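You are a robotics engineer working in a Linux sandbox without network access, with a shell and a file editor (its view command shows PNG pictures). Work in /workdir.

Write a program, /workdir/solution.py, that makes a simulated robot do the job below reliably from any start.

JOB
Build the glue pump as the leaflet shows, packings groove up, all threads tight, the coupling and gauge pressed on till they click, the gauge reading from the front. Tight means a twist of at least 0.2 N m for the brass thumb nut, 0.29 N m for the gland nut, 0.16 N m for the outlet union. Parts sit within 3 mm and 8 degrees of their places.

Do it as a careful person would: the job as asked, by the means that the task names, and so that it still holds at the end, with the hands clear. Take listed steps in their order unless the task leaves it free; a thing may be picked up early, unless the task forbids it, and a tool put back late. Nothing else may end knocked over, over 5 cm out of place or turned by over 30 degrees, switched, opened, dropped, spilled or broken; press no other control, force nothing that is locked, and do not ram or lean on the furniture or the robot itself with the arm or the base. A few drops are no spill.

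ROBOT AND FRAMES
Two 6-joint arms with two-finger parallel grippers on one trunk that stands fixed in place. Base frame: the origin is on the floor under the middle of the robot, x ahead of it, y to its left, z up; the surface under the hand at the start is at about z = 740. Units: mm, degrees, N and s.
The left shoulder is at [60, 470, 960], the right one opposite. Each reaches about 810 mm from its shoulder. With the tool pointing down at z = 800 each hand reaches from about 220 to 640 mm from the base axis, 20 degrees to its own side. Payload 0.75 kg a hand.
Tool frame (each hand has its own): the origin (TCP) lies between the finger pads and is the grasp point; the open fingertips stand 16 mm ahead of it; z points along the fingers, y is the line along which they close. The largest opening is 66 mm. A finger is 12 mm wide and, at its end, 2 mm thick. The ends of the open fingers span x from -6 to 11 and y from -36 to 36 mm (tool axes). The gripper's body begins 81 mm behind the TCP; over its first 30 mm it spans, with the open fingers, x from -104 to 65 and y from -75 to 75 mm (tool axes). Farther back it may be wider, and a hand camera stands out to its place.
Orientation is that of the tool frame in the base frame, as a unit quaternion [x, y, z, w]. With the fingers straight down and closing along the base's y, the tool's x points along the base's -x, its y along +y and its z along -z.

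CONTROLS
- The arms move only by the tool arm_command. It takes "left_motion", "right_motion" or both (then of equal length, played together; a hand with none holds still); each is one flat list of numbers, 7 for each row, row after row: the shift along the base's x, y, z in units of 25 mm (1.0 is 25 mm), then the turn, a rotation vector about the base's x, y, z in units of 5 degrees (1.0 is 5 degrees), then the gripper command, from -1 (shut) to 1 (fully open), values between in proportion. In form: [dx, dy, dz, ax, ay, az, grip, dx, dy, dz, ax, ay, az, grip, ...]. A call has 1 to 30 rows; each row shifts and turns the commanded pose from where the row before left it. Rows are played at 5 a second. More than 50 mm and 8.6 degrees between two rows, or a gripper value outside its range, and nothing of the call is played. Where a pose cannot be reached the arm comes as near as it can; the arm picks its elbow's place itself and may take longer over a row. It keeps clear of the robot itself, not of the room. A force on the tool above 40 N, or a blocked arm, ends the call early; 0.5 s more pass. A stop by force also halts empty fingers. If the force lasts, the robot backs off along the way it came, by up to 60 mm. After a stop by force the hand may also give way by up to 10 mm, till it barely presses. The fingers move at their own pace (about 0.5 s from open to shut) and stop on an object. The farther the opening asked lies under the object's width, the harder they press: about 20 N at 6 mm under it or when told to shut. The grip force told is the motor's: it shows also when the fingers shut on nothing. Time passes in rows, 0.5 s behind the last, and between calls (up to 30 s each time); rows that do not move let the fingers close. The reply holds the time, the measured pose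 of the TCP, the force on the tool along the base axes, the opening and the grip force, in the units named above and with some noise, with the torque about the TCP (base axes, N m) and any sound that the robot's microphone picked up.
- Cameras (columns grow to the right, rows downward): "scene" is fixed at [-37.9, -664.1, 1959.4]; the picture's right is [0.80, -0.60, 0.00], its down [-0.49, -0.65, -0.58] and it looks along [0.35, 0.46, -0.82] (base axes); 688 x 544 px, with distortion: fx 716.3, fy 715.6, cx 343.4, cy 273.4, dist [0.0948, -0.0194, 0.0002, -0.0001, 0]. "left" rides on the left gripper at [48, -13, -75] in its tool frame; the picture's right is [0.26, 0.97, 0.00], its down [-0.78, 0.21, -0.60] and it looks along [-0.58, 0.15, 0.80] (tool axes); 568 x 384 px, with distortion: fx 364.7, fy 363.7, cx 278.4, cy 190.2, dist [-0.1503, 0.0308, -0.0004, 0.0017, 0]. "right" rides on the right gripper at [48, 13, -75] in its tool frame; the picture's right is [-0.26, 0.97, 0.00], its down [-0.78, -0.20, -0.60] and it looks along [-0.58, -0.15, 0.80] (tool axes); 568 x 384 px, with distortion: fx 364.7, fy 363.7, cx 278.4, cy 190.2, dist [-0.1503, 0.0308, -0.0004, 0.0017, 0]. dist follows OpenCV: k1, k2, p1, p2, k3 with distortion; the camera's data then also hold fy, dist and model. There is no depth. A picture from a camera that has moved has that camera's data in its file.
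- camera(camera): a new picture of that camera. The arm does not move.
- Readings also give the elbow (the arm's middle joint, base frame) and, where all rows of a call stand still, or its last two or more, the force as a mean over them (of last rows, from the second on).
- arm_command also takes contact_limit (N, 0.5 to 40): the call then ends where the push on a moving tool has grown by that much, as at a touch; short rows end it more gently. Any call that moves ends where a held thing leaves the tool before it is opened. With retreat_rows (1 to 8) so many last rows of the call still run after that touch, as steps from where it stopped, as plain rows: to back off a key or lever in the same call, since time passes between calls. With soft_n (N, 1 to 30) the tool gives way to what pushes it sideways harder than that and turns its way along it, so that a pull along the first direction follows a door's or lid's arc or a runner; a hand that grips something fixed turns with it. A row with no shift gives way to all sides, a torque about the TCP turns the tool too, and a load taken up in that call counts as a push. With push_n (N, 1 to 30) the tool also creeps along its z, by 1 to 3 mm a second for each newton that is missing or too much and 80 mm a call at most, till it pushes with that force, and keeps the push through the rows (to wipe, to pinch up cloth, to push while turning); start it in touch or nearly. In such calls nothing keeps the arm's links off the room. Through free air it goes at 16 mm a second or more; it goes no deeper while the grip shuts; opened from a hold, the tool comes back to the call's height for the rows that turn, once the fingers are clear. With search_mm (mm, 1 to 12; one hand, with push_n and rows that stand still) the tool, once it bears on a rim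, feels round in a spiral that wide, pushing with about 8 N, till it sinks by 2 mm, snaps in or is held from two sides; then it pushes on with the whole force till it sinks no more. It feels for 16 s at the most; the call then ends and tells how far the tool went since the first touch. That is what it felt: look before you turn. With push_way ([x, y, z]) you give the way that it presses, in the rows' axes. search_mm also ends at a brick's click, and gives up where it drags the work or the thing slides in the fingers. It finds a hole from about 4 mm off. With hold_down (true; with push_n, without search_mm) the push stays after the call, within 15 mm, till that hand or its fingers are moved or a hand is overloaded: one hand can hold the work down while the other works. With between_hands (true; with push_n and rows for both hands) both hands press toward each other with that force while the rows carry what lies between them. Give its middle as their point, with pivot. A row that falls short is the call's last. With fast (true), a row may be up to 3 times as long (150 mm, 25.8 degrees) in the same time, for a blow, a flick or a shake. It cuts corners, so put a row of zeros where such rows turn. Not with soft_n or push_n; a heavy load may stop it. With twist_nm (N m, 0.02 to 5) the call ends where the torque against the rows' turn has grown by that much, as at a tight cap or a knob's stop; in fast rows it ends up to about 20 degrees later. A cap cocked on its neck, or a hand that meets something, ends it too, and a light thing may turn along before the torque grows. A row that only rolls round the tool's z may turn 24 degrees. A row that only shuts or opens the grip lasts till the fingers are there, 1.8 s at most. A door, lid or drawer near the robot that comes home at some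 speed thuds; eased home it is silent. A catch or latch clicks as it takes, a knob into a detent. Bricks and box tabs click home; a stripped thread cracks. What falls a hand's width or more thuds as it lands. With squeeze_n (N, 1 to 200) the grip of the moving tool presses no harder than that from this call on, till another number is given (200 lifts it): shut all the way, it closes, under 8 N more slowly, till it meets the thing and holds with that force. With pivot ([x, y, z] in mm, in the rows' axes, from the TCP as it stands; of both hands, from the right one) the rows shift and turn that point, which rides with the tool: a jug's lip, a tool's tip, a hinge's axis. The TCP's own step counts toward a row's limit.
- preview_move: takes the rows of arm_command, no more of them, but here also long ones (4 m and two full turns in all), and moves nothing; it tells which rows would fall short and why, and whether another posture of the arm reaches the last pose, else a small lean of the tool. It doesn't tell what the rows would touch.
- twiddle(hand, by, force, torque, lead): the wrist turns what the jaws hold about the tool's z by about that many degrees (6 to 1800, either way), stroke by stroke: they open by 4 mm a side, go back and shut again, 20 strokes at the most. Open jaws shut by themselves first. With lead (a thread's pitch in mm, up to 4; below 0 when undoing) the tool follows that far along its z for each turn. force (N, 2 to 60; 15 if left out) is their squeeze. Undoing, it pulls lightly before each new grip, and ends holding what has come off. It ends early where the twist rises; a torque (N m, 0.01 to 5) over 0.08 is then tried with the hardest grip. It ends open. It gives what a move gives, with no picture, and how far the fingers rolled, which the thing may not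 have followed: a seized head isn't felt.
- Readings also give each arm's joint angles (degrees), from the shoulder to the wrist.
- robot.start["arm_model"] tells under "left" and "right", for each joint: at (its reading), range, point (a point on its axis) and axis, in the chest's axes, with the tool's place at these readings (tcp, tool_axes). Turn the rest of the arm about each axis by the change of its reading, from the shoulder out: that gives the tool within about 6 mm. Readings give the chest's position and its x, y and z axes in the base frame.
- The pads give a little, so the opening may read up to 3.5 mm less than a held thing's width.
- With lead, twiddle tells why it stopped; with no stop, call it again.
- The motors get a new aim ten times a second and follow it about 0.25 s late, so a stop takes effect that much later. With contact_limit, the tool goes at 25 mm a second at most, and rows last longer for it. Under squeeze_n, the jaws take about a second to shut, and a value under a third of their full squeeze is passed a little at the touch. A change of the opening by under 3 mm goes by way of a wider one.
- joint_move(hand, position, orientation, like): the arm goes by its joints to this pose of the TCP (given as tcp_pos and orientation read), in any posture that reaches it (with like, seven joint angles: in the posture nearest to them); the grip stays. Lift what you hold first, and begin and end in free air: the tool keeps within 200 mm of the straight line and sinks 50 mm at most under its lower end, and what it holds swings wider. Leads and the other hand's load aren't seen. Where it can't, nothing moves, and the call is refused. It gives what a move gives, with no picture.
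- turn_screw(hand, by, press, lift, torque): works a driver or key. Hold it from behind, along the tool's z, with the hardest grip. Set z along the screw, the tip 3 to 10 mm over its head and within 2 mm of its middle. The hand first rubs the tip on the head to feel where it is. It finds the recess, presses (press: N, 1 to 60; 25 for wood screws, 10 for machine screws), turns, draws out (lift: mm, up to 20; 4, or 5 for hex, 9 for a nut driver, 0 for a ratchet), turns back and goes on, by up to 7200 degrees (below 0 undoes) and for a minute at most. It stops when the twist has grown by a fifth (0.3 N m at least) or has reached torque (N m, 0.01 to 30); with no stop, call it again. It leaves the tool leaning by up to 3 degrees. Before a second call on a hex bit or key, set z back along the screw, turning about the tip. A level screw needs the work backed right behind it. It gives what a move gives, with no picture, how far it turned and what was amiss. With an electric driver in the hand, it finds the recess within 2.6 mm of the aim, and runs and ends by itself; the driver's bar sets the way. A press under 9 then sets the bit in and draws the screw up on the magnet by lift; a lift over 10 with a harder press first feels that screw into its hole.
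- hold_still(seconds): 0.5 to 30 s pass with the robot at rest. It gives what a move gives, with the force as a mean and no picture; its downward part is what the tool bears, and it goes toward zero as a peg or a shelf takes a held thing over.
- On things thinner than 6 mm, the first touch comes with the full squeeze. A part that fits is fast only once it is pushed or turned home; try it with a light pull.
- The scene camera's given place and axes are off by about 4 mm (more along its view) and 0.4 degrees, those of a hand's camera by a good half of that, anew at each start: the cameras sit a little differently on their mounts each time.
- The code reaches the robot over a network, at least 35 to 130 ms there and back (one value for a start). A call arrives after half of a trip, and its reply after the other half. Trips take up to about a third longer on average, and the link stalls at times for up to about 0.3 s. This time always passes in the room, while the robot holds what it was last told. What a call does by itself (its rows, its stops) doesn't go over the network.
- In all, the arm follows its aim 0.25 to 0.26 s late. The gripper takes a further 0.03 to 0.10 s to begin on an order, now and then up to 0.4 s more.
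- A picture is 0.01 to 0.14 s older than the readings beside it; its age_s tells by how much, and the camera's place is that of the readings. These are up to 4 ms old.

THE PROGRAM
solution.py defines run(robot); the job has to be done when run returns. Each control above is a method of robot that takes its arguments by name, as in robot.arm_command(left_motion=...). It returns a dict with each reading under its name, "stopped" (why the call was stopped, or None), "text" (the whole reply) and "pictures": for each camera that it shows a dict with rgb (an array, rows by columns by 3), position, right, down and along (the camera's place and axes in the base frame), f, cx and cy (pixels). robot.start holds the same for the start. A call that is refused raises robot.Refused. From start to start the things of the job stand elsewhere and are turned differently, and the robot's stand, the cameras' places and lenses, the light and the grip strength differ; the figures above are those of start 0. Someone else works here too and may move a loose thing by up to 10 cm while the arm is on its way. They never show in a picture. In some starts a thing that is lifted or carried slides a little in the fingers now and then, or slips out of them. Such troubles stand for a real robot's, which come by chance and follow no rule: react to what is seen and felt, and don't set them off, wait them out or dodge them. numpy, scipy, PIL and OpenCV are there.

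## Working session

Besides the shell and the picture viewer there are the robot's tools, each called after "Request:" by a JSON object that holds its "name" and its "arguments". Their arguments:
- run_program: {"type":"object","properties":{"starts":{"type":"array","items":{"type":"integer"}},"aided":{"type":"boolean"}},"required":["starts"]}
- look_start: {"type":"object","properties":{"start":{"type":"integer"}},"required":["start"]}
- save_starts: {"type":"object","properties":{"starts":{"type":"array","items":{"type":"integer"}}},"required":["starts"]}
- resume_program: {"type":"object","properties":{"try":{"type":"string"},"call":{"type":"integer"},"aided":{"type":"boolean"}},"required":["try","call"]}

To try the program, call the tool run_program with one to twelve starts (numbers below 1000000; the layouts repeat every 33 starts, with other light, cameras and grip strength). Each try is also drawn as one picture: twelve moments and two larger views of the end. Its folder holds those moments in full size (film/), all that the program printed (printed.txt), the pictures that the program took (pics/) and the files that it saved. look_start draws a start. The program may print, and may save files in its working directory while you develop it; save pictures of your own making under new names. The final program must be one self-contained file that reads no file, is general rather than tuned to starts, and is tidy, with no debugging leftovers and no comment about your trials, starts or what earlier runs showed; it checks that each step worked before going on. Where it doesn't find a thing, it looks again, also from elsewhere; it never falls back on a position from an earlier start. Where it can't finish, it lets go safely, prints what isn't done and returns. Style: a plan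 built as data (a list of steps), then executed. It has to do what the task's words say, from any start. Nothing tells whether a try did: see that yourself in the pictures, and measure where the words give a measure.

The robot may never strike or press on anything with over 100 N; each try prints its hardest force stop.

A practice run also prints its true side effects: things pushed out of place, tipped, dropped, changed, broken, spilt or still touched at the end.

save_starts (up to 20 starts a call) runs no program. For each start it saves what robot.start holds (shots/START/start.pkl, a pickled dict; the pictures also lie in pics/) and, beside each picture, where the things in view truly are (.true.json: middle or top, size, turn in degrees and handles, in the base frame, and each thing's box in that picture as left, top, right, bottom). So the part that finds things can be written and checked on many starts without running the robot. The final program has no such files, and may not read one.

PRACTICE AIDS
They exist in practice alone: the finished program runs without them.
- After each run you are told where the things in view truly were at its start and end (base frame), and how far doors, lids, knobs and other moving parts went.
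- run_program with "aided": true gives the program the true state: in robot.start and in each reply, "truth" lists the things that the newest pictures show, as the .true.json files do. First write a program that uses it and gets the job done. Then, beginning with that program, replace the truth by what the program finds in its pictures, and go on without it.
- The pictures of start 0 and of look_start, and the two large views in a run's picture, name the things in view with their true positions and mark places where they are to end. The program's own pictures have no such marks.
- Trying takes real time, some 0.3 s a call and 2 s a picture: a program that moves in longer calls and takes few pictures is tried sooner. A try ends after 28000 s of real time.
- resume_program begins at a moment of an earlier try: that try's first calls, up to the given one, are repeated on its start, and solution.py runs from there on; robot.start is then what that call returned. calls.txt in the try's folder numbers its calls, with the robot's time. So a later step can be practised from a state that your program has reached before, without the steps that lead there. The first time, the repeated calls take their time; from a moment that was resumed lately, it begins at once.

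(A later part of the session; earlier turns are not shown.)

```bash
cd /workdir; cat src/a_arm.py src/b_shapes.py
```

```text
import re

import cv2
import numpy as np
from scipy import ndimage
from scipy.spatial.transform import Rotation

TABLE = 740.0
UP = np.array([0.0, 0.0, 1.0])
DOWN = np.diag([-1.0, 1.0, -1.0])
CIRCLE = np.array([(np.cos(angle), np.sin(angle), 0) for angle in np.arange(12) * np.pi / 6])
JOINTS = [0, 1, 3, 4, 5, 6]
WRIST = 200.0
REACH = 585.0
WIDEST = 66.0
norm = np.linalg.norm


class Trouble(Exception):
    """An attempt did not work."""


class Impasse(Exception):
    """Trying again would not help."""


class Stopped(Trouble):
    """A move ended early."""


def turn(vector):
    """Rotation matrix of a rotation vector in degrees."""
    return cv2.Rodrigues(np.radians(np.asarray(vector, float)))[0]


def spin(degrees):
    return turn([0, 0, degrees])


def turn_between(before, after):
    return Rotation.from_matrix(after @ before.T).as_rotvec(degrees=True)


def heading(vector):
    return np.degrees(np.arctan2(vector[1], vector[0]))


def wrap(degrees, period=360):
    return (degrees + period / 2) % period - period / 2


def cross(a, b):
    return a[..., [1, 2, 0]] * b[..., [2, 0, 1]] - a[..., [2, 0, 1]] * b[..., [1, 2, 0]]


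def hand_axes(bearing, lean=0.0):
    """Fingers down, camera looking toward bearing, fingertips leaning that way."""
    return spin(bearing) @ turn([0, -lean, 0]) @ DOWN


def bearing_of(axes):
    return heading(axes[:, 1]) - 90


def lean_of(axes):
    return np.degrees(np.arcsin(-axes[2, 0]))


def squared(matrix):
    left, _, right = np.linalg.svd(np.array(matrix, float))
    return left @ right


def camera_axes(picture):
    return squared([picture["right"], picture["down"], picture["along"]]).T


# ------------------------------------------------------------------ the arms

class Arm:
    """Moves one hand to true poses, allowing for joint offsets and joint friction."""

    FRICTION = np.array([0.14, 1.2, 0.33, 0.15, 0.2, 0.3])
    SAG = np.array([0.0, -1.3, -0.45, 0.05, 0.1, 0.0])
    STIFFNESS = np.array([1350.0, 2300.0, 2700.0, 500.0, 750.0, 180.0])

    def __init__(self, robot, name, heard):
        self.robot, self.name, self.heard = robot, name, heard
        self.errors = np.zeros(15)  # joint offsets, camera shift, camera turn, shoulder shift
        model, chest = robot.start["arm_model"][name], np.array(robot.start["chest position"])
        self.home = np.array(model["at"])[JOINTS]
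        self.limits = np.array(model["range"])[JOINTS]
        self.points = np.array(model["point"])[JOINTS] + chest
        self.axes = np.array(model["axis"])[JOINTS]
        self.axes /= norm(self.axes, axis=1)[:, None]
        self.tool = np.array(model["tcp"]) + chest, squared(model["tool_axes"]).T
        self.shoulder, self.side = self.points[1], np.sign(self.points[1, 1])
        self.forearm = np.arange(40, 260, 25)[:, None] * np.sign(self.axes[3] @ (self.points[2] - self.points[4]))
        self.read(robot.start)
        (at, axes, _), picture = self.forward(self.joints), robot.start["pictures"][name]
        self.mount = axes.T @ (picture["position"] - at), axes.T @ camera_axes(picture)
        self.grip, self.rows = self.opening, 0
        self.sag, self.friction, self.wrist_lead = self.SAG.copy(), self.FRICTION.copy(), self.FRICTION.copy()
        self.doubt = np.array([np.diag([0.1 + 0.15 * f, 0.3 * f]) ** 2 for f in self.FRICTION])
        self.lose_aim()

    def forward(self, joints):
        """Tool position, tool axes and Jacobian (per radian) at these joint angles."""
        rotation, shift, axes, points = np.eye(3), np.zeros(3), [], []
        for axis, point, angle in zip(self.axes, self.points, joints - self.home):
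            axes.append(rotation @ axis)
            points.append(rotation @ point + shift)
            step = turn(axis * angle)
            shift = rotation @ (point - step @ point) + shift
            rotation = rotation @ step
        position, axes = rotation @ self.tool[0] + shift, np.array(axes)
        return position, rotation @ self.tool[1], np.c_[cross(axes, position - points), axes].T

    def inverse(self, position, axes, joints):
        joints = np.array(joints, float)
        for _ in range(40):
            at, turned, jacobian = self.forward(joints)
            miss = np.r_[position - at, np.radians(turn_between(turned, axes))]
            step = np.degrees(np.linalg.lstsq(jacobian, miss, rcond=None)[0])
            joints += step * min(1, 15 / (abs(step).max() + 1e-9))
            if abs(step).max() < 2e-3:
                return joints
        raise Trouble(f"the {self.name} hand does not reach {np.round(position)}")

    def read(self, reply):
        self.reply = reply
        self.read_pose = (np.array(reply[self.name + "_tcp_pos"]),
                          Rotation.from_quat(reply[self.name + "_orientation"]).as_matrix())
        self.joints = np.array(reply[self.name + "_joint angles"])[JOINTS]
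        at, _, jacobian = self.forward(self.joints)
        self.joints += np.degrees(np.linalg.pinv(jacobian[:3]) @ (self.read_pose[0] - at))
        self.opening = reply[self.name + "_opening"]
        self.listen(reply)

    def listen(self, reply):
        for sounds in re.findall(r"heard: (.*)", reply.get("text", "")):
            self.heard += re.findall(r"\w+", sounds)

    def truly(self, joints):
        position, axes, jacobian = self.forward(joints + self.errors[:6])
        return position + self.errors[12:], axes, jacobian

    def pose(self):
        """Where the tool truly is."""
        return self.truly(self.joints)[:2]

    def twist(self):
        """The twist about the upright that withstands a clockwise turn, less the last joint's friction."""
        along = self.pose()[1][:, 2]
        return (self.reply[self.name + "_wrist_torque"] @ along + self.friction[5] * self.STIFFNESS[5] / 1000) / along[2]

    def hull(self, joints, points):
        """These points of the tool, and the underside of the forearm, in the room."""
        position, axes, jacobian = self.truly(joints)
        under = position - WRIST * axes[:, 2] + self.forearm * jacobian[3:, 3] - 32 * UP
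        return np.vstack([position + points @ axes.T] + [under + side * jacobian[3:, 1] for side in (-22, 0, 22)])

    def solve(self, position, axes, near=None):
        """Motor angles that truly put the tool at this pose."""
        if near is None:
            out = position - WRIST * axes[:, 2] - self.shoulder
            roll = wrap(bearing_of(axes) - heading(out))
            near = np.array([heading(out) * self.axes[0, 2], 20, 90, 0, 65, roll * np.sign(self.axes[5, 2])])
        return self.inverse(position - self.errors[12:], axes, near + self.errors[:6]) - self.errors[:6]

    def play(self, aims, rest=0, **options):
        """Sends motor angles as rows."""
        aims = np.clip(list(aims) + [aims[-1]] * rest, self.limits[:, 0] + 1, self.limits[:, 1] - 1)
        aims = self.split(aims, 3 if options.get("fast") else 1)
        self.rows += len(aims)
        for first in range(0, len(aims), 30):
            rows, (at, turned, _) = [], self.forward(self.aim)
            for self.aim in aims[first:first + 30]:
                position, axes, _ = self.forward(self.aim)
                rows += [*(position - at) / 25, *turn_between(turned, axes) / 5, np.clip(self.grip / 33 - 1, -1, 1)]
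                at, turned = position, axes
            try:
                self.read(self.robot.arm_command(**{self.name + "_motion": [float(v) for v in rows]}, **options))
                stopped = self.reply["stopped"] or ("out of reach" in self.reply["text"] and "it fell short")
            except self.robot.Refused as refusal:
                stopped = refusal
            if stopped:
                self.lose_aim()
                raise Stopped(f"the {self.name} arm was stopped: {stopped}")
            if self.is_empty():
                raise Trouble(f"the {self.name} fingers are shut on nothing")

    def is_empty(self):
        return self.grip == 0 and self.opening < 1.2

    def lose_aim(self):
        """After a stop, the commanded pose is only roughly known."""
        self.aim, self.strain, self.way, self.sure = self.joints.copy(), np.zeros(6), np.zeros(6), False

    def regain_aim(self):
        """A move by the joints, to where the arm already is, sets the commanded pose exactly; many rows let it drift."""
        if self.sure and self.rows < 100:
            return
        aim = self.joints + self.lead(self.joints, 0)
        position, axes, _ = self.forward(aim)
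        try:
            self.read(self.robot.joint_move(hand=self.name, position=position.tolist(), like=self.reply[self.name + "_joint angles"],
                                            orientation=Rotation.from_matrix(axes).as_quat().tolist()))
            self.aim, self.way, self.sure, self.rows = aim, np.zeros(6), True, 0
        except self.robot.Refused:
            self.sure = False

    def shares(self, joints):
        """The shares of the learnt sag and friction that each joint has in this posture."""
        position, axes, _ = self.forward(joints)
        reach = norm((position - WRIST * axes[:, 2] - self.shoulder)[:2])
        return np.array([[1, reach / 470, 1, 1, 1, 1], [1, 0.36 + reach / 800, 1, 1, 1, 1]])

    def lead(self, joints, way):
        """How far the command has to lie from these angles for the joints to move that way."""
        return (self.shares(joints) * [self.sag, way * self.friction]).sum(0)

    def slack_lead(self, share):
        """The present lead, cut back to a share of what it takes to move each joint."""
        return np.clip(self.aim - self.joints, self.lead(self.joints, -share), self.lead(self.joints, share))

    def go(self, path, rest=1, learn=True, **options):
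        """Runs along motor angles, leading each joint by its friction."""
        before, last, lead, way, aims = self.joints, self.joints, self.slack_lead(0.7), np.zeros(6), []
        for joints in path:
            moving = abs(joints - last) > 0.04
            way = np.where(moving, np.sign(joints - last), way)
            last = np.where(moving, joints, last)
            lead = np.where(moving, self.lead(joints, way), lead)
            aims.append(joints + lead)
        self.way, self.strain = way, np.zeros(6)
        self.play(aims, rest, **options)
        self.doubt += np.diag([0.003, 0.002]) ** 2 * norm(self.joints[1:3] - before[1:3]) ** 2 + np.diag([2e-4, 1e-4])
        if learn and self.sure:
            self.learn_friction(way, self.joints - before)

    def learn_friction(self, way, moved):
        shares, surprises = self.shares(self.joints), self.aim - self.joints - self.lead(self.joints, way)
        for joint in np.flatnonzero(way):
            if abs(moved[joint]) > 0.06 or surprises[joint] * way[joint] > 0:
                sense, doubt = shares[:, joint] * [1, way[joint]], self.doubt[joint]
                gain = doubt @ sense / (sense @ doubt @ sense + 0.13 ** 2)
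                self.sag[joint] += gain[0] * np.clip(surprises[joint], -1, 1)
                self.friction[joint] += gain[1] * np.clip(surprises[joint], -1, 1)
                doubt -= np.outer(gain, sense @ doubt)
        self.friction = np.clip(self.friction, 0.3 * self.FRICTION, 2.5 * self.FRICTION)

    def relax(self):
        """Stops pressing, without moving."""
        self.way, self.strain = np.zeros(6), np.zeros(6)
        self.play([self.joints + self.slack_lead(0.5)])

    def split(self, aims, stride):
        """Adds rows between aims that lie too far apart for one row."""
        rows, last = [], self.aim
        for aim in aims:
            (at, turned, _), (position, axes, _) = self.forward(last), self.forward(aim)
            count = int(max(norm(position - at) / 46, norm(turn_between(turned, axes)) / 8.2) / stride) + 1
            rows += list(np.linspace(last, aim, count + 1)[1:])
            last = aim
        return rows

    def line(self, position, axes, step=30.0, start=None):
        """Motor angles along a straight line that slows toward its end."""
        path = [self.joints if start is None else start]
        at, turned, _ = self.truly(path[0])
        rotation = turn_between(turned, axes)
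        count = int(max(norm(position - at) / step, norm(rotation) / 6)) + 1
        shares = np.linspace(0, 1, count + 1)[1:]
        if norm(position - at) > 8:
            shares = np.r_[shares[:-1], 1 - 0.3 / count, 1]
        for share in shares:
            path.append(self.solve(at + share * (position - at), turn(share * rotation) @ turned, path[-1]))
        return path[1:]

    def swing(self, position, axes, start=None):
        """Motor angles for a long move at height, around the shoulder."""
        start = self.joints if start is None else start
        at, goal = self.truly(start)[0], self.solve(position, axes)
        count = int(max(norm(position - at) / 38, abs(goal - start).max() / 7)) + 1
        path = []
        for share in np.r_[np.linspace(0, 1, count + 1)[1:-1], 1 - 0.3 / count]:
            joints = start + share * (goal - start)
            point, turned, _ = self.truly(joints)
            point[2] = at[2] + share * (position[2] - at[2])
            path.append(self.solve(self.within_reach(point, turned), turned, joints))
        return path + [goal]

    def within_reach(self, position, axes, reach=REACH):
        """The position, drawn toward the shoulder as far as the arm's length asks."""
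        out = position - WRIST * axes[:, 2] - self.shoulder
        spare = np.sqrt(max(reach ** 2 - out[2] ** 2, 0)) / norm(out[:2])
        return position - np.r_[out[:2], 0] * max(1 - spare, 0)

    def rates(self, point):
        """Where a point of the tool is, and how it moves for each degree of each joint."""
        position, axes, jacobian = self.truly(self.joints)
        return position + axes @ point, np.radians(jacobian[:3] + cross(jacobian[3:].T, axes @ point).T)

    def above(self, point, goal, height):
        """From where the shoulder alone would lower a point of the tool by that height onto goal."""
        rates = self.rates(point)[1][:, 1]
        return goal + rates * height / rates[2]

    def trim(self, point, goal, tolerance, arc=False):
        """Brings a point of the tool over goal, or onto the shoulder's arc through it.

        The joints stick and slip, so the wrist takes a run-up and tries till it comes to rest well.
        """
        for _ in range(8):
            at, rates = self.rates(point)
            miss = (self.above(point, goal, arc * (at - goal)[2]) - at)[:2]
            step = np.linalg.solve(rates[:2, 3:5], miss)
            off = abs(step) * norm(rates[:2, 3:5], axis=0) > tolerance
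            if not off.any():
                break
            if norm(miss) > 5:
                position, axes = self.pose()
                self.go(self.line(position + [*miss, 0], axes))
                continue
            way, target = np.r_[0, 0, 0, -1.0 * off, 0], self.joints + np.r_[0, 0, 0, step, 0]
            aim = np.where(way, target + self.lead(target, 0) + way * self.wrist_lead, self.aim)
< truncated lines 328-350 >
...           step[[1, 3, 4]] = np.linalg.solve(rates[:, [1, 3, 4]], goal + short * UP - at)
            self.nudge(step, int(drop / 5) + 2)
            owed += self.rates(point)[0][2] - goal[2] - short
        note("descend", tries=_, owed=owed, miss=self.rates(point)[0] - goal)
        if owed > 9:
            self.relax()

    def sink(self, depth, point):
        """Lowers a point of the tool with the shoulder alone, so that the wrist holds still if it meets something."""
        self.nudge(np.eye(6)[1] * -depth / self.rates(point)[1][2, 1], int(depth / 2.5) + 1)

    def correction(self, point, goal, most):
        """The turns of the wrist, so many degrees at the most, that bring a point of the tool over goal."""
        at, rates = self.rates(point)
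        return np.clip(np.linalg.solve(rates[:2, 3:5], (goal - at)[:2]), -most, most)

    def wiggle(self, point, goal, width, roll=0.0):
        """Lets a point of the tool circle round goal and roll to and fro, widening and narrowing again; both in degrees."""
        centre = self.aim.copy()
        centre[3:] = (self.joints + self.strain + self.sag)[3:] + [*self.correction(point, goal, 1), 0]
        shares = np.r_[np.linspace(0.35, 1, 15), np.linspace(0.9, 0, 9)]
        angles = np.arange(len(shares)) * np.pi / 3.5
        sway = shares * [width * np.cos(angles), width * np.sin(angles), roll * np.sin(0.6 * angles)]
        self.way[3:] = 0
        self.play(centre + sway.T @ np.eye(6)[3:])

    def push(self, point, goal, force):
        """Presses straight down with that force, while the wrist keeps a point of the tool over goal."""
        strain = self.forward(self.joints)[2][2] * -force / self.STIFFNESS
        aim = self.aim + strain - self.strain
        aim[1:3] = (self.joints + strain + self.lead(self.joints, np.eye(6)[1] * np.sign(strain)))[1:3]
        aim[3:5] += 0.8 * self.correction(point, goal, 0.4)
        self.strain = strain
        self.play(np.linspace(self.aim, aim, 3)[1:], 1)

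    def lift(self, height, step=30.0, **options):
        position, axes = self.pose()
        self.go(self.line(self.within_reach(position + height * UP, axes, REACH + 10), axes, step), **options)

    def set_grip(self, opening, **options):
        self.grip = min(opening, WIDEST)
        self.play([self.aim], **options)

    def expect_new_load(self):
        self.doubt[1:3, 0, 0] += 0.06
from a_arm import *
from functools import lru_cache
from scipy.spatial import ConvexHull


# ------------------------------------------------------------------ the parts

class Kind:
    """A sort of part: turned outlines of (radius, height), listed outward over the top and on round.

    A corner with a third entry is too faint to look for. face: the height and the radii of the round top face.
    """

    def __init__(self, name, colour=None, face=None, profile=(), ball=0.0, pieces=(), lines=(), ground=None, period=0):
        self.name, self.colour, self.face, self.ball = name, colour, face, ball
        self.pieces, self.period = pieces, period
        self.ground = ground or face and ("table", face[2] + 8)
        if ball:
            profile = [(0.97 * ball * np.sin(a), ball * (1 + 0.97 * np.cos(a)), 0) for a in np.linspace(0, np.pi, 9)]
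        self.cones, self.rings = np.zeros((0, 6)), np.zeros((0, 6))
        self.lines = np.array(lines, float).reshape(-1, 6)
        if len(profile):
            corners = np.array([corner[:2] for corner in profile], float)
            following = np.roll(corners, -1, 0)
            out = (following - corners)[:, ::-1] * [-1, 1] / norm(following - corners, axis=1)[:, None]
            out += np.roll(out, 1, 0)
            sharp = [len(corner) == 2 and corner[0] > 0 for corner in profile]
            self.cones = np.c_[0 * corners, corners, following][corners[:, 0] + following[:, 0] > 0.01]
            self.rings = np.c_[0 * corners, corners, out / norm(out, axis=1)[:, None]][sharp]
        for piece, (x, y, z) in pieces:
            self.cones = np.vstack([self.cones, piece.cones + [x, y, 0, z, 0, z]])
            self.rings = np.vstack([self.rings, piece.rings + [x, y, 0, z, 0, 0]])
            self.lines = np.vstack([self.lines, piece.lines + [x, y, z] * 2])
        self.height = self.cones[:, 3].max()
        self.radius = (norm(self.cones[:, :2], axis=1) + self.cones[:, [2, 4]].max(1)).max()
        self.mark = np.array([0, 0, face[0] if face else self.height])

    def rests(self, steepest=180):
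        """The ways in which it can lie on a table: (tilt, height of the middle of its underside)."""
        if self.ball or self.pieces or self is GASKET:
            return [(0, 0.0)]
        radii, heights = (np.linspace(self.cones[:, k], self.cones[:, k + 2], 21)[1::2] for k in (2, 3))
        centre = np.array([0, np.average(heights, weights=radii ** 2 * (self.cones[:, 3] - self.cones[:, 5]))])
        corners = np.vstack([self.cones[:, 2:4], self.cones[:, 2:4] * [-1, 1]])
        hull, rests = ConvexHull(corners), []
        for ends, (out, up, offset) in zip(corners[hull.simplices], hull.equations):
            along = (ends - centre) @ [up, -out] / (-offset - up * centre[1])
            if out > -1e-6 and min(along) < -0.15 and max(along) > 0.15:
                rests.append((round(np.degrees(np.arccos(-up))), -offset))
        return sorted(rest for rest in rests if rest[0] <= steepest)

    @lru_cache(None)
    def columns(self):
        """Upright cylinders (x, y, radius, top) that together hold it."""
        tops = {}
        for x, y, r, z in self.cones[:, :4]:
            tops[x, y, r] = max(z, tops.get((x, y, r), 0))
        if self.ground and self.ground[0] == "green":
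            tops.update({(x, y, 27): PLATE for x in np.linspace(-100, 100, 7) for y in (-27, 11, 49)})
        if self is CASTING:
            tops.update({(0.65 * x, 0.65 * y, 10): 19 for x, y, _ in CORNERS})
        return np.array([(x, y, r, z) for (x, y, r), z in tops.items()
                         if not any(key[:2] == (x, y) and key[2] > r and top >= z for key, top in tops.items())])

    def blocks(self, starts, ways):
        """Which of these rays, in the part's own frame, hit it."""
        cx, cy, r0, z0, r1, z1 = self.cones.T
        (x, y, z), (dx, dy, dz) = starts.T[:, :, None], ways.T[:, :, None]
        x, y, flat = x - cx, y - cy, z0 == z1
        slope = (r1 - r0) / np.where(flat, 1, z1 - z0)
        r, dr = r0 + slope * (z - z0), slope * dz
        a, b, c = dx * dx + dy * dy - dr * dr + 1e-12, x * dx + y * dy - r * dr, x * x + y * y - r * r
        root = np.sqrt(np.maximum(b * b - a * c, 0))
        t = (z0 - z) / (dz + 1e-12)
        r = np.hypot(x + t * dx, y + t * dy)
        hit = flat & (t > 0) & ((r - r0) * (r - r1) <= 0)
        for t in (-b - root) / a, (-b + root) / a:
            hit |= ~flat & (root > 0) & (t > 0) & ((z + t * dz - z0) * (z + t * dz - z1) <= 0)
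        return hit.any(1)

    def outline(self, eye, step):
        """Points and tangents of the edges that show from eye, in the part's own frame."""
        edges = []
        for x, y, r, z, out, up in self.rings:
            count = max(10, int(2 * np.pi * r / step))
            angles = (np.arange(count) + 0.5) * 2 * np.pi / count
            radial = np.c_[np.cos(angles), np.sin(angles), 0 * angles]
            edges.append(np.c_[radial * r + [x, y, z], cross(UP, radial), radial * out + up * UP])
        lines = [(line[:3], line[3:], UP) for line in self.lines]
        for x, y, r, top, r1, bottom in self.cones:
            away = eye[:2] - [x, y]
            if r == r1 and top - bottom > 4 and norm(away) > 1.3 * r:
                for side in -1, 1:
                    radial = spin(heading(away) + side * np.degrees(np.arccos(r / norm(away))))[:, 0]
                    lines.append((radial * r + [x, y, bottom], radial * r + [x, y, top], radial))
        for start, end, out in lines:
            count = max(1, int(norm(end - start) / step / 2))
            points = start + (np.arange(count)[:, None] + 0.5) / count * (end - start)
            edges.append(np.c_[points, np.tile(np.r_[(end - start) / norm(end - start), out], (count, 1))])
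        if self.ball:
            # A polished ball shows its rim and, more clearly, the mirrored horizon.
            toward = (eye - self.ball * UP) / norm(eye - self.ball * UP)
            angles = np.linspace(0, 2 * np.pi, max(20, int(5 * self.ball / step)), endpoint=False)
            level = np.c_[np.cos(angles), np.sin(angles), 0 * angles]
            for out in toward + level, cross(toward, level[::2]):
                out /= norm(out, axis=1)[:, None]
                along = np.roll(out, 1, 0) - np.roll(out, -1, 0)
                edges.append(np.c_[self.ball * (UP + out), along / norm(along, axis=1)[:, None], out])
        points, tangents, out = np.split(np.vstack(edges), 3, axis=1)
        shows = ~self.blocks(points + 0.12 * out, eye - points)
        return points[shows], tangents[shows]


class Body:
    """A part at a place: base is the middle of its underside."""

    def __init__(self, kind, base, axes=np.eye(3)):
        self.kind, self.base, self.axes = kind, np.array(base, float), axes
        self.support = self.shown = self.evidence = 0.0
        self.unrest = 0  # the largest tilt that a knock or a fall may have given it

    def point(self, *local):
        return self.base + self.axes @ np.array(local, float)

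    def mark(self):
        return self.point(*self.kind.mark)

    def middle(self):
        return self.point(0, 0, self.kind.height / 2)

    def heading(self):
        return bearing_of(self.axes)

    def tilt(self):
        return np.degrees(np.arccos(np.clip(self.axes[2, 2], -1, 1)))

    def turned(self, vector, pivot):
        return Body(self.kind, pivot + turn(vector) @ (self.base - pivot), turn(vector) @ self.axes)

    def swivelled(self, most):
        """The body, and if it is not round, the same turned about its axis by up to so many degrees."""
        return [self.turned(by * self.axes[:, 2], self.base) for by in (range(-most, most + 1, 6) if self.kind.pieces else [0])]

    def blocks(self, points, eye):
        return self.kind.blocks((points - self.base) @ self.axes, (eye - points) @ self.axes)

    def columns(self):
        """Upright cylinders (x, y, radius, top) that together hold it."""
        kind, (upright, aside) = self.kind, (abs(self.axes[2, 2]), norm(self.axes[:2, 2]))
        if self.tilt() > 25:
            top = self.middle()[2] + upright * kind.height / 2 + aside * kind.radius
            return np.array([[*self.middle()[:2], np.hypot(aside * kind.height / 2, kind.radius), top]])
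        columns = kind.columns()
        return np.insert(self.base + columns[:, [0, 1, 3]] @ self.axes.T, 2, columns[:, 2], axis=1)


def resting(kind, rest, bearing, spot):
    """The part lying in one of its ways, its middle over a spot of the ground, its top toward bearing."""
    axes = spin(bearing) @ turn([0, rest[0], 0])
    return Body(kind, spot + rest[1] * UP - axes[:, 2] * [1, 1, 0] * kind.height / 2, axes)


def polygon(corners):
    return [(*a, *b) for a, b in zip(corners, corners[1:] + corners[:1])]


PACKING = [(6.4, 0), (6.4, 8), (8.4, 8), (9.7, 5, 0), (11.1, 8), (13, 8), (13, 0)]
SEAT = Kind("valve seat", "white", (16, 8.8, 15), [(5.8, 0), (5.8, 13), (8.8, 16), (15, 16), (15, 0)])
LARGE_BALL = Kind("large ball", "mirror", (13, 0, 6.8), ball=9.5)
SMALL_BALL = Kind("small ball", "mirror", (9.6, 0, 5), ball=7)
CAGE = Kind("ball cage", "brass", (34, 0, 17.6), [(0, 34), (17.2, 34), (18.5, 32.7), (18.5, 0), (15.4, 0), (15.4, 31, 0), (0, 31)])
CYLINDER = Kind("cylinder", "steel", (76, 19.4, 22),
                [(19.4, 0, 0), (19.4, 76), (22, 76), (22, 62.3), (27, 62.3), (27, 59, 0), (23.6, 59, 0), (23.6, 0)])
GASKET = Kind("gasket", "orange", (8, 22.6, 27.4), [(22.6, 0), (22.6, 8), (27.4, 8), (27.4, 0)])
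PISTON = Kind("piston", "white", (16, 0, 19), [(0, 101), (4, 101), (6, 98), (6, 16), (19, 16), (19, 0), (0, 0)])
NUT = Kind("thumb nut", "brass", (15, 4.3, 13.2),
           [(4.3, 0), (4.3, 15), (13.2, 15), (13.5, 5.5), (8.5, 5), (8.5, 0)])
RING = Kind("support ring", "brass", (8, 6.6, 13), [(6.3, 0), (6.3, 7), (7.5, 8), (13, 8), (13, 0)])
BLUE = Kind("blue packing", "blue", (8, 6.4, 13), PACKING)
WHITE = Kind("white packing", "white", (8, 6.4, 13), PACKING)
GLAND = Kind("gland nut", "brass", (22, 6.7, 22.7), [(6.7, 16, 0), (6.7, 22), (22.8, 22), (22.8, 0), (18.5, 0), (18.5, 16, 0)])
COUPLING = Kind("coupling", "red", (24.5, 0, 10), [(0, 24.5), (10, 24.5), (10, 21.3), (7.5, 21.3, 0), (7.5, 17.4, 0), (11, 17.4),
                                                   (11, 0), (6.5, 0), (6.5, 11, 0), (0, 11)])
UNION = Kind("outlet union", "steel", (29, 0, 15), [(0, 45), (4, 45), (4, 31), (15, 29), (15, 0), (11.5, 0), (11.5, 25, 0), (0, 25)])
GAUGE = Kind("gauge", "white", (30, 20, 22.3), [(0, 30), (20, 30), (22.3, 29.5), (22.3, 27.5, 0), (22, 27.4, 0), (22, 14.3), (19.5, 12.3),
                                                (11.5, 12.3), (11.5, 0), (5.5, 0), (4.3, 1.5), (4.3, 12, 0), (0, 12)], period=360)
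BOX = Kind("stuffing box", "steel", (43, 14, 18), [(13.7, 14, 0), (13.7, 41.5), (15, 43), (18, 43), (18, 17, 0), (28.1, 17), (28.1, 0)])
EAR = Kind("ear", "green", (17.2, 4.9, 11.2), [(4.9, 6, 0), (4.9, 17.2), (11.2, 17.2), (11.2, 6)])
POCKET = Kind("pocket", "steel", (26, 15.5, 19), [(5.8, 20), (15.5, 20.1, 0), (15.5, 26), (19, 26), (19, 20)])
STUD = Kind("stud", "steel", (121, 0, 3.5), [(0, 121), (2.9, 121), (4, 119.5, 0), (4, 97, 0), (6.5, 97), (6.5, 20), (0, 20)])
BOSS = Kind("outlet boss", "steel", (34, 4.3, 11), [(4.3, 20, 0), (4.3, 32), (6.5, 34), (11, 34), (11, 20)])
NIPPLE = Kind("gauge nipple", "brass", (38, 0, 2.6), [(0, 38), (2.6, 38), (4, 36, 0), (4, 27.5), (7.7, 27.4, 0), (7.7, 20, 0), (0, 20)],
              lines=polygon([spin(angle) @ [9, 0, 27.5] for angle in range(30, 360, 60)]))
NEEDLE = 225
CORNERS = [spin(angle)[:, 0] * 58 for angle in (90, 210, 330)]
BOSS_AT, NIPPLE_AT, PLATE = (97.2, 10, 0), (-96.8, 10, 0), 20
CASTING = Kind("top casting", "steel", BOX.face, pieces=[(BOX, (0, 0, 0))] + [(EAR, at) for at in CORNERS], ground=("table", 48), period=120,
               lines=[np.array([(30, side, 15), (48, side, 15)]) @ spin(heading(at)).T for at in CORNERS for side in (-7.7, 7.7)])
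PLATE_MIDDLE, PLATE_HALF = np.array([0, 13, 18]), np.array([122, 61])
PLATE_EDGES = polygon([PLATE_MIDDLE + [*PLATE_HALF * corner, 0] for corner in ((-1, -1), (1, -1), (1, 1), (-1, 1))])


def pump_of(pieces):
    return Kind("pump foot", "steel", POCKET.face, pieces=pieces, lines=PLATE_EDGES, ground=("green", 28))


FOOT = pump_of([(POCKET, (0, 0, 0)), (BOSS, BOSS_AT), (NIPPLE, NIPPLE_AT)] + [(STUD, at) for at in CORNERS])
LOOSE = {SEAT: 1, LARGE_BALL: 1, CAGE: 1, CYLINDER: 1, GASKET: 1, PISTON: 1, CASTING: 1, NUT: 3, RING: 1,
         BLUE: 2, WHITE: 1, GLAND: 1, COUPLING: 1, SMALL_BALL: 1, UNION: 1, GAUGE: 1}
```

```bash
cd /workdir; cat src/c_sight.py
```

```text
from b_shapes import *
import copy
from scipy import fft, special


# ------------------------------------------------------------------ the pictures

FINGER = np.array([(16, -0.3, 9.2, 0, 2), (-25, -17, 19, 3.5, 18), (-36, -21, 27, 4.5, 23),
                   (-48, -26, 30, 6, 26), (-58, -23, 24, 7, 26.5)])


def sample(picture, pixels):
    grid = pixels.reshape(-1, pixels.shape[-2], 2).astype(np.float32)
    found = cv2.remap(picture, grid, None, cv2.INTER_LINEAR, borderMode=cv2.BORDER_REPLICATE)
    return found.reshape(pixels.shape[:-1] + picture.shape[2:])


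def edge_field(picture):
    """Each pixel's edge direction as a doubled angle, of length near 1 on a clear edge."""
    dx, dy = (cv2.Sobel(picture, -1, a, 1 - a, scale=1 / 8) for a in (1, 0))
    xx, yy, xy = (cv2.transform(a * b, np.ones((1, 3))) for a, b in ((dx, dx), (dy, dy), (dx, dy)))
    return np.dstack([xx - yy, 2 * xy]) / (xx + yy + 50)[..., None]


class View:
    """One picture of a hand's camera, and where that camera truly was."""

    def __init__(self, arm, picture):
        self.arm, self.opening, self.rgb = arm, arm.opening, picture["rgb"]
        self.focus = np.array([picture["f"], picture.get("fy", picture["f"])])
        self.middle, self.lens = np.array([picture["cx"], picture["cy"]]), np.array(picture["dist"], float)
        hand = camera_axes(picture) @ arm.mount[1].T
        self.joints = arm.inverse(picture["position"] - hand @ arm.mount[0], hand, arm.joints)
        self.place()
        self.free = self.beside_fingers()

    @property
    @lru_cache(2)
    def picture(self):
        return cv2.GaussianBlur(self.rgb.astype(np.float32), (0, 0), 0.7)

    @property
    @lru_cache(2)
    def field(self):
        return cv2.GaussianBlur(edge_field(self.picture), (0, 0), 1)

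    def place(self):
        errors, mount = self.arm.errors, self.arm.mount
        self.at, self.hand, self.jacobian = self.arm.truly(self.joints)
        self.eye = self.at + self.hand @ (mount[0] + errors[6:9])
        self.axes = self.hand @ turn(errors[9:12]) @ mount[1]

    def imagined(self, joints, opening):
        """What this camera would take in from another posture."""
        view = copy.copy(self)
        view.joints, view.opening = joints, opening
        view.place()
        if opening != self.opening:
            view.free = view.beside_fingers()
        return view

    def pixels(self, points):
        local = (points - self.eye) @ self.axes
        x, y = (np.clip(local[..., k] / np.maximum(local[..., 2], 1), -1.5, 1.5) for k in (0, 1))
        (k1, k2, p1, p2, k3), r = self.lens, x * x + y * y
        gain = 1 + r * (k1 + r * (k2 + r * k3)) + 2 * (p1 * y + p2 * x)
        return np.stack([x * gain + p2 * r, y * gain + p1 * r], -1) * self.focus + self.middle

    def beside_fingers(self):
        free = np.zeros(self.rgb.shape[:2], np.uint8)
        free[1:-1, 1:-1] = 1
        for side in -1, 1:
            for pair in zip(FINGER, FINGER[1:]):
                corners = np.array([(x, side * (self.opening / 2 + y), row[0])
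                                    for row in pair for x in row[1:3] for y in row[3:]])
                hull = cv2.convexHull(self.pixels(self.at + corners @ self.hand.T).astype(np.int32))
                cv2.fillConvexPoly(free, hull, 0)
        return cv2.erode(free, cv2.getStructuringElement(cv2.MORPH_ELLIPSE, (11, 11)))

    def shows(self, pixels):
        return sample(self.free, pixels) > 0

    def edges(self, body, others=(), spacing=3.0, near=None):
        """The body's visible edge points, their pixels, the normals there, and the visible share."""
        step = spacing * norm(body.mark() - self.eye) / self.focus[0]
        points, tangents = body.kind.outline((self.eye - body.base) @ body.axes, step)
        points, tangents = body.base + points @ body.axes.T, tangents @ body.axes.T
        if near:
            close = norm(points - near[0], axis=1) < near[1]
            points, tangents = points[close], tangents[close]
        if not len(points):
            return points, points[:, :2], points[:, :2], 0.0
        pixels = self.pixels(points)
        along = self.pixels(points + 0.1 * tangents) - pixels
        normals = along[:, ::-1] * [-1, 1] / (norm(along, axis=1)[:, None] + 1e-9)
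        keep = self.shows(pixels)
        for other in others:
            keep[keep] = ~other.blocks(points[keep] + 0.004 * (self.eye - points[keep]), self.eye)
        return points[keep], pixels[keep], normals[keep], keep.mean()

    def search(self, body, others, reach, near=None):
        """The shift of the body, across the line of sight, that lays its edges on the picture's."""
        _, pixels, normals, _ = self.edges(body, others, 4.0, near)
        if len(pixels) < 8:
            return 0.0, np.zeros(3)
        depth = max((body.mark() - self.eye) @ self.axes[:, 2], 50)
        reach = int(reach * self.focus[0] / depth) + 2
        steps = np.arange(-reach, reach + 1, 1 + reach // 16)
        shifts = np.stack(np.meshgrid(steps, steps), -1).reshape(-1, 2)
        doubled = np.c_[normals[:, 0] ** 2 - normals[:, 1] ** 2, 2 * normals.prod(1)]
        scores = (sample(self.field, pixels + shifts[:, None]) * doubled).sum(2).mean(1)
        best = np.argmax(scores - 0.03 * (norm(shifts, axis=1) / reach) ** 2)
        level = np.eye(3)[:2]
        rates = self.pixels(body.mark() + level) - self.pixels(body.mark())
        return scores[best], np.linalg.lstsq(rates.T, shifts[best], rcond=None)[0] @ level

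    def nearest_edges(self, pixels, normals, width):
        """How far along each normal the picture's edge lies, and how clear it is."""
        offsets = np.arange(-width - 1.5, width + 1.51, 0.5)
        across, along = pixels[:, None] + offsets[:, None] * normals[:, None], normals[:, None, ::-1] * [1, -1]
        profile = sum(sample(self.picture, across + k * along) for k in (-1, 0, 1)) / 3
        slope, offsets = norm(profile[:, 2:] - profile[:, :-2], axis=2), offsets[2:-2]
        before, here, after = slope[:, :-2], slope[:, 1:-1], slope[:, 2:]
        merit = (here >= before) * (here > after) * np.sqrt(here) * np.exp(-(offsets / width) ** 2)
        best = np.arange(len(merit)), merit.argmax(1)
        before, here, after, found = before[best], here[best], after[best], merit[best] > 0
        miss = offsets[best[1]] + found * 0.25 * (before - after) / np.minimum(before - 2 * here + after, -1e-6)
        return miss, found * here ** 2 / (here ** 2 + 64)

    def fit(self, guess, others=(), reach=0.0, doubt=(5, 5, 0.01, 0.01, 0.01, 3), frame=np.eye(3), near=None):
        """The pose near guess that the picture shows. doubt: mm along and degrees about frame's axes."""
        body = Body(guess.kind, guess.base, guess.axes)
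        if reach:
            body.base += self.search(body, others, reach, near)[1]
        prior, moved = np.diag(np.r_[doubt[:3], np.radians(doubt[3:])] ** -2.0), np.zeros(6)
        for width in 3.5, 2.5, 2.0, 1.5, 1.5:
            points, pixels, normals, body.shown = self.edges(body, others, near=near)
            if len(points) < 12:
                body.support = body.evidence = 0.0
                return body
            miss, clear = self.nearest_edges(pixels, normals, width)
            rates = np.stack([((self.pixels(points + 0.01 * way) - pixels) * normals).sum(1) for way in np.eye(3)], 1)
            mark = body.mark()
            rates = 100 * np.c_[rates @ frame, cross(points - mark, rates) @ frame]
            step = np.zeros(6)
            for _ in range(3):
                weights = clear / (1 + ((miss - rates @ step) / (0.4 * width)) ** 2) / 4
                step = np.linalg.solve((rates.T * weights) @ rates + prior, (rates.T * weights) @ miss - prior @ moved)
            moved += step
            rotation = turn(np.degrees(frame @ step[3:]))
            body.axes, body.base = rotation @ body.axes, mark + frame @ step[:3] + rotation @ (body.base - mark)
            body.support = np.mean(clear * np.exp(-(miss - rates @ step) ** 2))
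            body.evidence = (body.support - 0.3) * len(points)
        return body

    def best_fit(self, guesses, others=(), **options):
        return max((self.fit(guess, others, **options) for guess in guesses), key=lambda fit: fit.support)

    def lying_at(self, kind, spot, others, reach, rests):
        """The part in that of its resting poses, its middle on the line of sight to spot, which the picture bears out best."""
        guesses = []
        for rest in rests:
            rise = resting(kind, rest, 0, spot).middle()[2] - spot[2]
            under = spot + (self.eye - spot) * [1, 1, 0] * rise / (self.eye - spot)[2]
            turned = []
            for bearing in range(0, kind.period if kind.pieces else 360 if rest[0] % 180 else 1, 12):
                body = resting(kind, rest, bearing, under)
                score, shift = self.search(body, others, reach)
                body.base += shift
                turned.append((score, body))
            guesses += sorted(turned, key=lambda guess: -guess[0])[:4]
        return max((self.fit(body, others, doubt=(5, 5, 0.5, 1, 1, 8)) for _, body in guesses), key=lambda fit: fit.evidence)

    def table_colour(self):
        """The table is the bluest large surface in a picture."""
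        colours = cv2.blur(self.rgb, (5, 5))[::4, ::4][self.free[::4, ::4] > 0]
        colours = colours[colours[:, 1] > 55]
        if len(colours) < 100:
            return np.array([130, 150, 165])
        blueness = tint_of(colours) @ [-1, 1] - abs(tint_of(colours).sum(1) + 0.07) / 2
        return np.median(colours[abs(blueness - np.percentile(blueness, 85)) < 0.05], 0)

    def has_colour(self, body):
        """Whether a small part shows its colour; the larger ones are known well enough by their edges."""
        kind = body.kind
        if kind.ball or kind.height > 25:
            return True
        points = np.array([(r0 + r1) / 2 * CIRCLE + (z0 + z1) / 2 * UP for _, _, r0, z0, r1, z1 in kind.cones])
        pixels = self.pixels(body.base + points @ body.axes.T)
        like, shown = likeness(sample(self.picture, pixels), self.table_colour())[kind.colour], self.shows(pixels)
        return like[shown].sum() > 0.55 * shown.sum()

    def turned_to_fit(self, body):
        """How well each heading, in steps of one degree, lays the body's edges on the picture's."""
        points, tangents = body.kind.outline(UP * 1e4, 4.0)
        spins = np.array([spin(angle).T for angle in range(360)])
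        pixels = self.pixels(body.base + points @ spins)
        x, y = np.moveaxis(self.pixels(body.base + (points + 0.1 * tangents) @ spins) - pixels, -1, 0)
        field = sample(cv2.GaussianBlur(self.field, (0, 0), 1.1), pixels)
        agreement = (field[..., 0] * (y * y - x * x) - field[..., 1] * 2 * x * y) / (x * x + y * y + 1e-9)
        return ((agreement - 0.1) * self.shows(pixels)).mean(1)

    def needle(self, gauge):
        """How red the dial is along each heading, in steps of one degree, on a line through or beside its middle."""
        lines = np.dstack(np.meshgrid(np.arange(2, 17, 0.5), np.arange(-2, 2.1, 0.4), 0))
        pixels = self.pixels(gauge.mark() + np.array([lines @ spin(angle).T for angle in range(360)]))
        red = tint_of(sample(self.picture, pixels))[..., 0]
        return ndimage.gaussian_filter1d(((red - np.median(red)) * self.shows(pixels)).mean(2).max(1), 2, mode="wrap")

    def plate_near(self, pump):
        """The pump, shifted and turned so that its plate covers the most green and the least table."""
        grid = np.dstack(np.meshgrid(np.arange(-190, 191, 2), np.arange(-130, 131, 2), 0)) + PLATE_MIDDLE
        table, choices, (wide, deep) = self.table_colour(), [], PLATE_HALF // 2
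        for angle in range(-32, 33, 2):
            axes = spin(angle) @ pump.axes
            pixels = self.pixels(pump.base + grid @ axes.T)
            like = likeness(sample(self.picture, pixels), table)
            cover = cv2.blur((like["green"] - like["table"]) * self.shows(pixels), (2 * wide + 1, 2 * deep + 1))[deep:-deep, wide:-wide]
            shift = grid[deep:-deep, wide:-wide].reshape(-1, 3)[cover.argmax()] - PLATE_MIDDLE
            choices.append((cover.max(), Body(pump.kind, pump.base + axes @ shift, axes)))
        return max(choices, key=lambda choice: choice[0])[1]

    def candidates(self, kinds):
        """Places on the table where a round top face of these kinds seems to lie."""
        height, size = self.eye[2] - TABLE, 600
        scale, nadir = height / 300, self.eye[:2]
        ahead = self.axes[:2, 2] / max(-self.axes[2, 2], 0.5)
        corner = nadir + ahead * height * 0.8 - size / 2 * scale
        grid = np.dstack([*np.meshgrid(np.arange(size), np.arange(size), indexing="ij")]) * scale + corner
        pixels = self.pixels(np.dstack([grid, np.full((size, size), TABLE)]))
        flat, free = sample(self.picture, pixels), self.shows(pixels)
        kx, ky = np.meshgrid(fft.fftfreq(size), fft.rfftfreq(size), indexing="ij")
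        k, angle = (2 * np.pi * np.hypot(kx, ky) + 1e-6).astype(np.float32), np.arctan2(ky, kx).astype(np.float32)
        field, soft = edge_field(flat), np.exp(-0.3 * k * k)
        edges = soft * (fft.rfft2(field[..., 1] * free) * np.sin(2 * angle) - fft.rfft2(field[..., 0] * free) * np.cos(2 * angle))
        maps = {name: soft * fft.rfft2(like * free) for name, like in likeness(flat, self.table_colour()).items()}
        maps["mottled"] = soft * fft.rfft2(norm(field, axis=2) ** 2 * free)
        for kind in kinds:
            z, inner, outer = kind.face
            grow = height / (height - z)

            def round_about(name, *radii):
                return fft.irfft2(maps[name] * sum(special.j0(r * grow / scale * k) for r in radii)) / len(radii)

            score = np.clip(round_about(*kind.ground) / (0.85 if kind.ball else 0.6) + 0.1, 0, 1)
            if kind.ball:
                score *= round_about("mottled", 0.5 * outer, outer, outer) * np.clip(1.1 - 4 * round_about("mottled", outer + 8, outer + 11), 0, 1)
                score *= round_about(kind.colour, outer / 2)
            else:
                radii = [r * grow / scale * k for r in (inner, outer) if r]
                score *= fft.irfft2(edges * sum(special.j0(x) - 2 * special.j1(x) / x for x in radii)) / len(radii)
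                score *= 0.15 + 0.85 * round_about(kind.colour, (inner + outer) / 2)
            peaks = np.argwhere((score == cv2.dilate(score, np.ones((15, 15)))) & (score > 0.22))
            for peak in sorted(peaks, key=lambda at: -score[tuple(at)])[:LOOSE.get(kind, 1) + 3]:
                yield score[tuple(peak)], Body(kind, [*nadir + (grid[tuple(peak)] - nadir) / grow, TABLE])


def tint_of(rgb):
    """Redness and blueness against green, which do not change with the brightness."""
    logs = np.log(np.asarray(rgb, np.float32) + 8)
    return logs[..., [0, 2]] - logs[..., 1:2]


def likeness(rgb, table):
    """How much each pixel looks like each of the materials."""
    red, blue = np.moveaxis(tint_of(rgb) - tint_of(table), -1, 0)
    light = rgb[..., 1] / np.float32(table[1])
    glare = np.clip((rgb.min(-1) - 205) / 30, 0, 1)

    def within(value, low, high, soft=0.06):
        return np.clip(np.minimum(value - low, high - value) / soft + 0.5, 0, 1)

    return {"table": within(red, -0.13, 0.08, 0.04) * within(blue, -0.07, 0.1, 0.04) * within(light, 0.5, 9),
            "black": within(light, -1, 0.55) * within(blue, -0.15, 0.2),
            "mirror": within(red, -0.2, 0.35) * within(blue, -0.32, 0.15),
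            "steel": within(red, -0.2, 0.24) * within(blue, -0.2, 0.15),
            "white": np.maximum(within(red - blue, 0.09, 0.42) * within(blue, -0.24, 0.03), glare),
            "brass": np.maximum(within(red, 0.1, 0.55) * within(blue, -1.4, -0.2), 0.7 * glare),
            "orange": within(red, 0.5, 1.3) * within(blue, -1.5, -0.33),
            "red": within(red, 0.6, 3) * within(blue, -0.75, 0.3),
            "blue": within(red, -2, -0.25) * within(blue, 0.15, 1),
            "green": within(red, -0.8, -0.04) * within(blue, -0.6, -0.16)}
```

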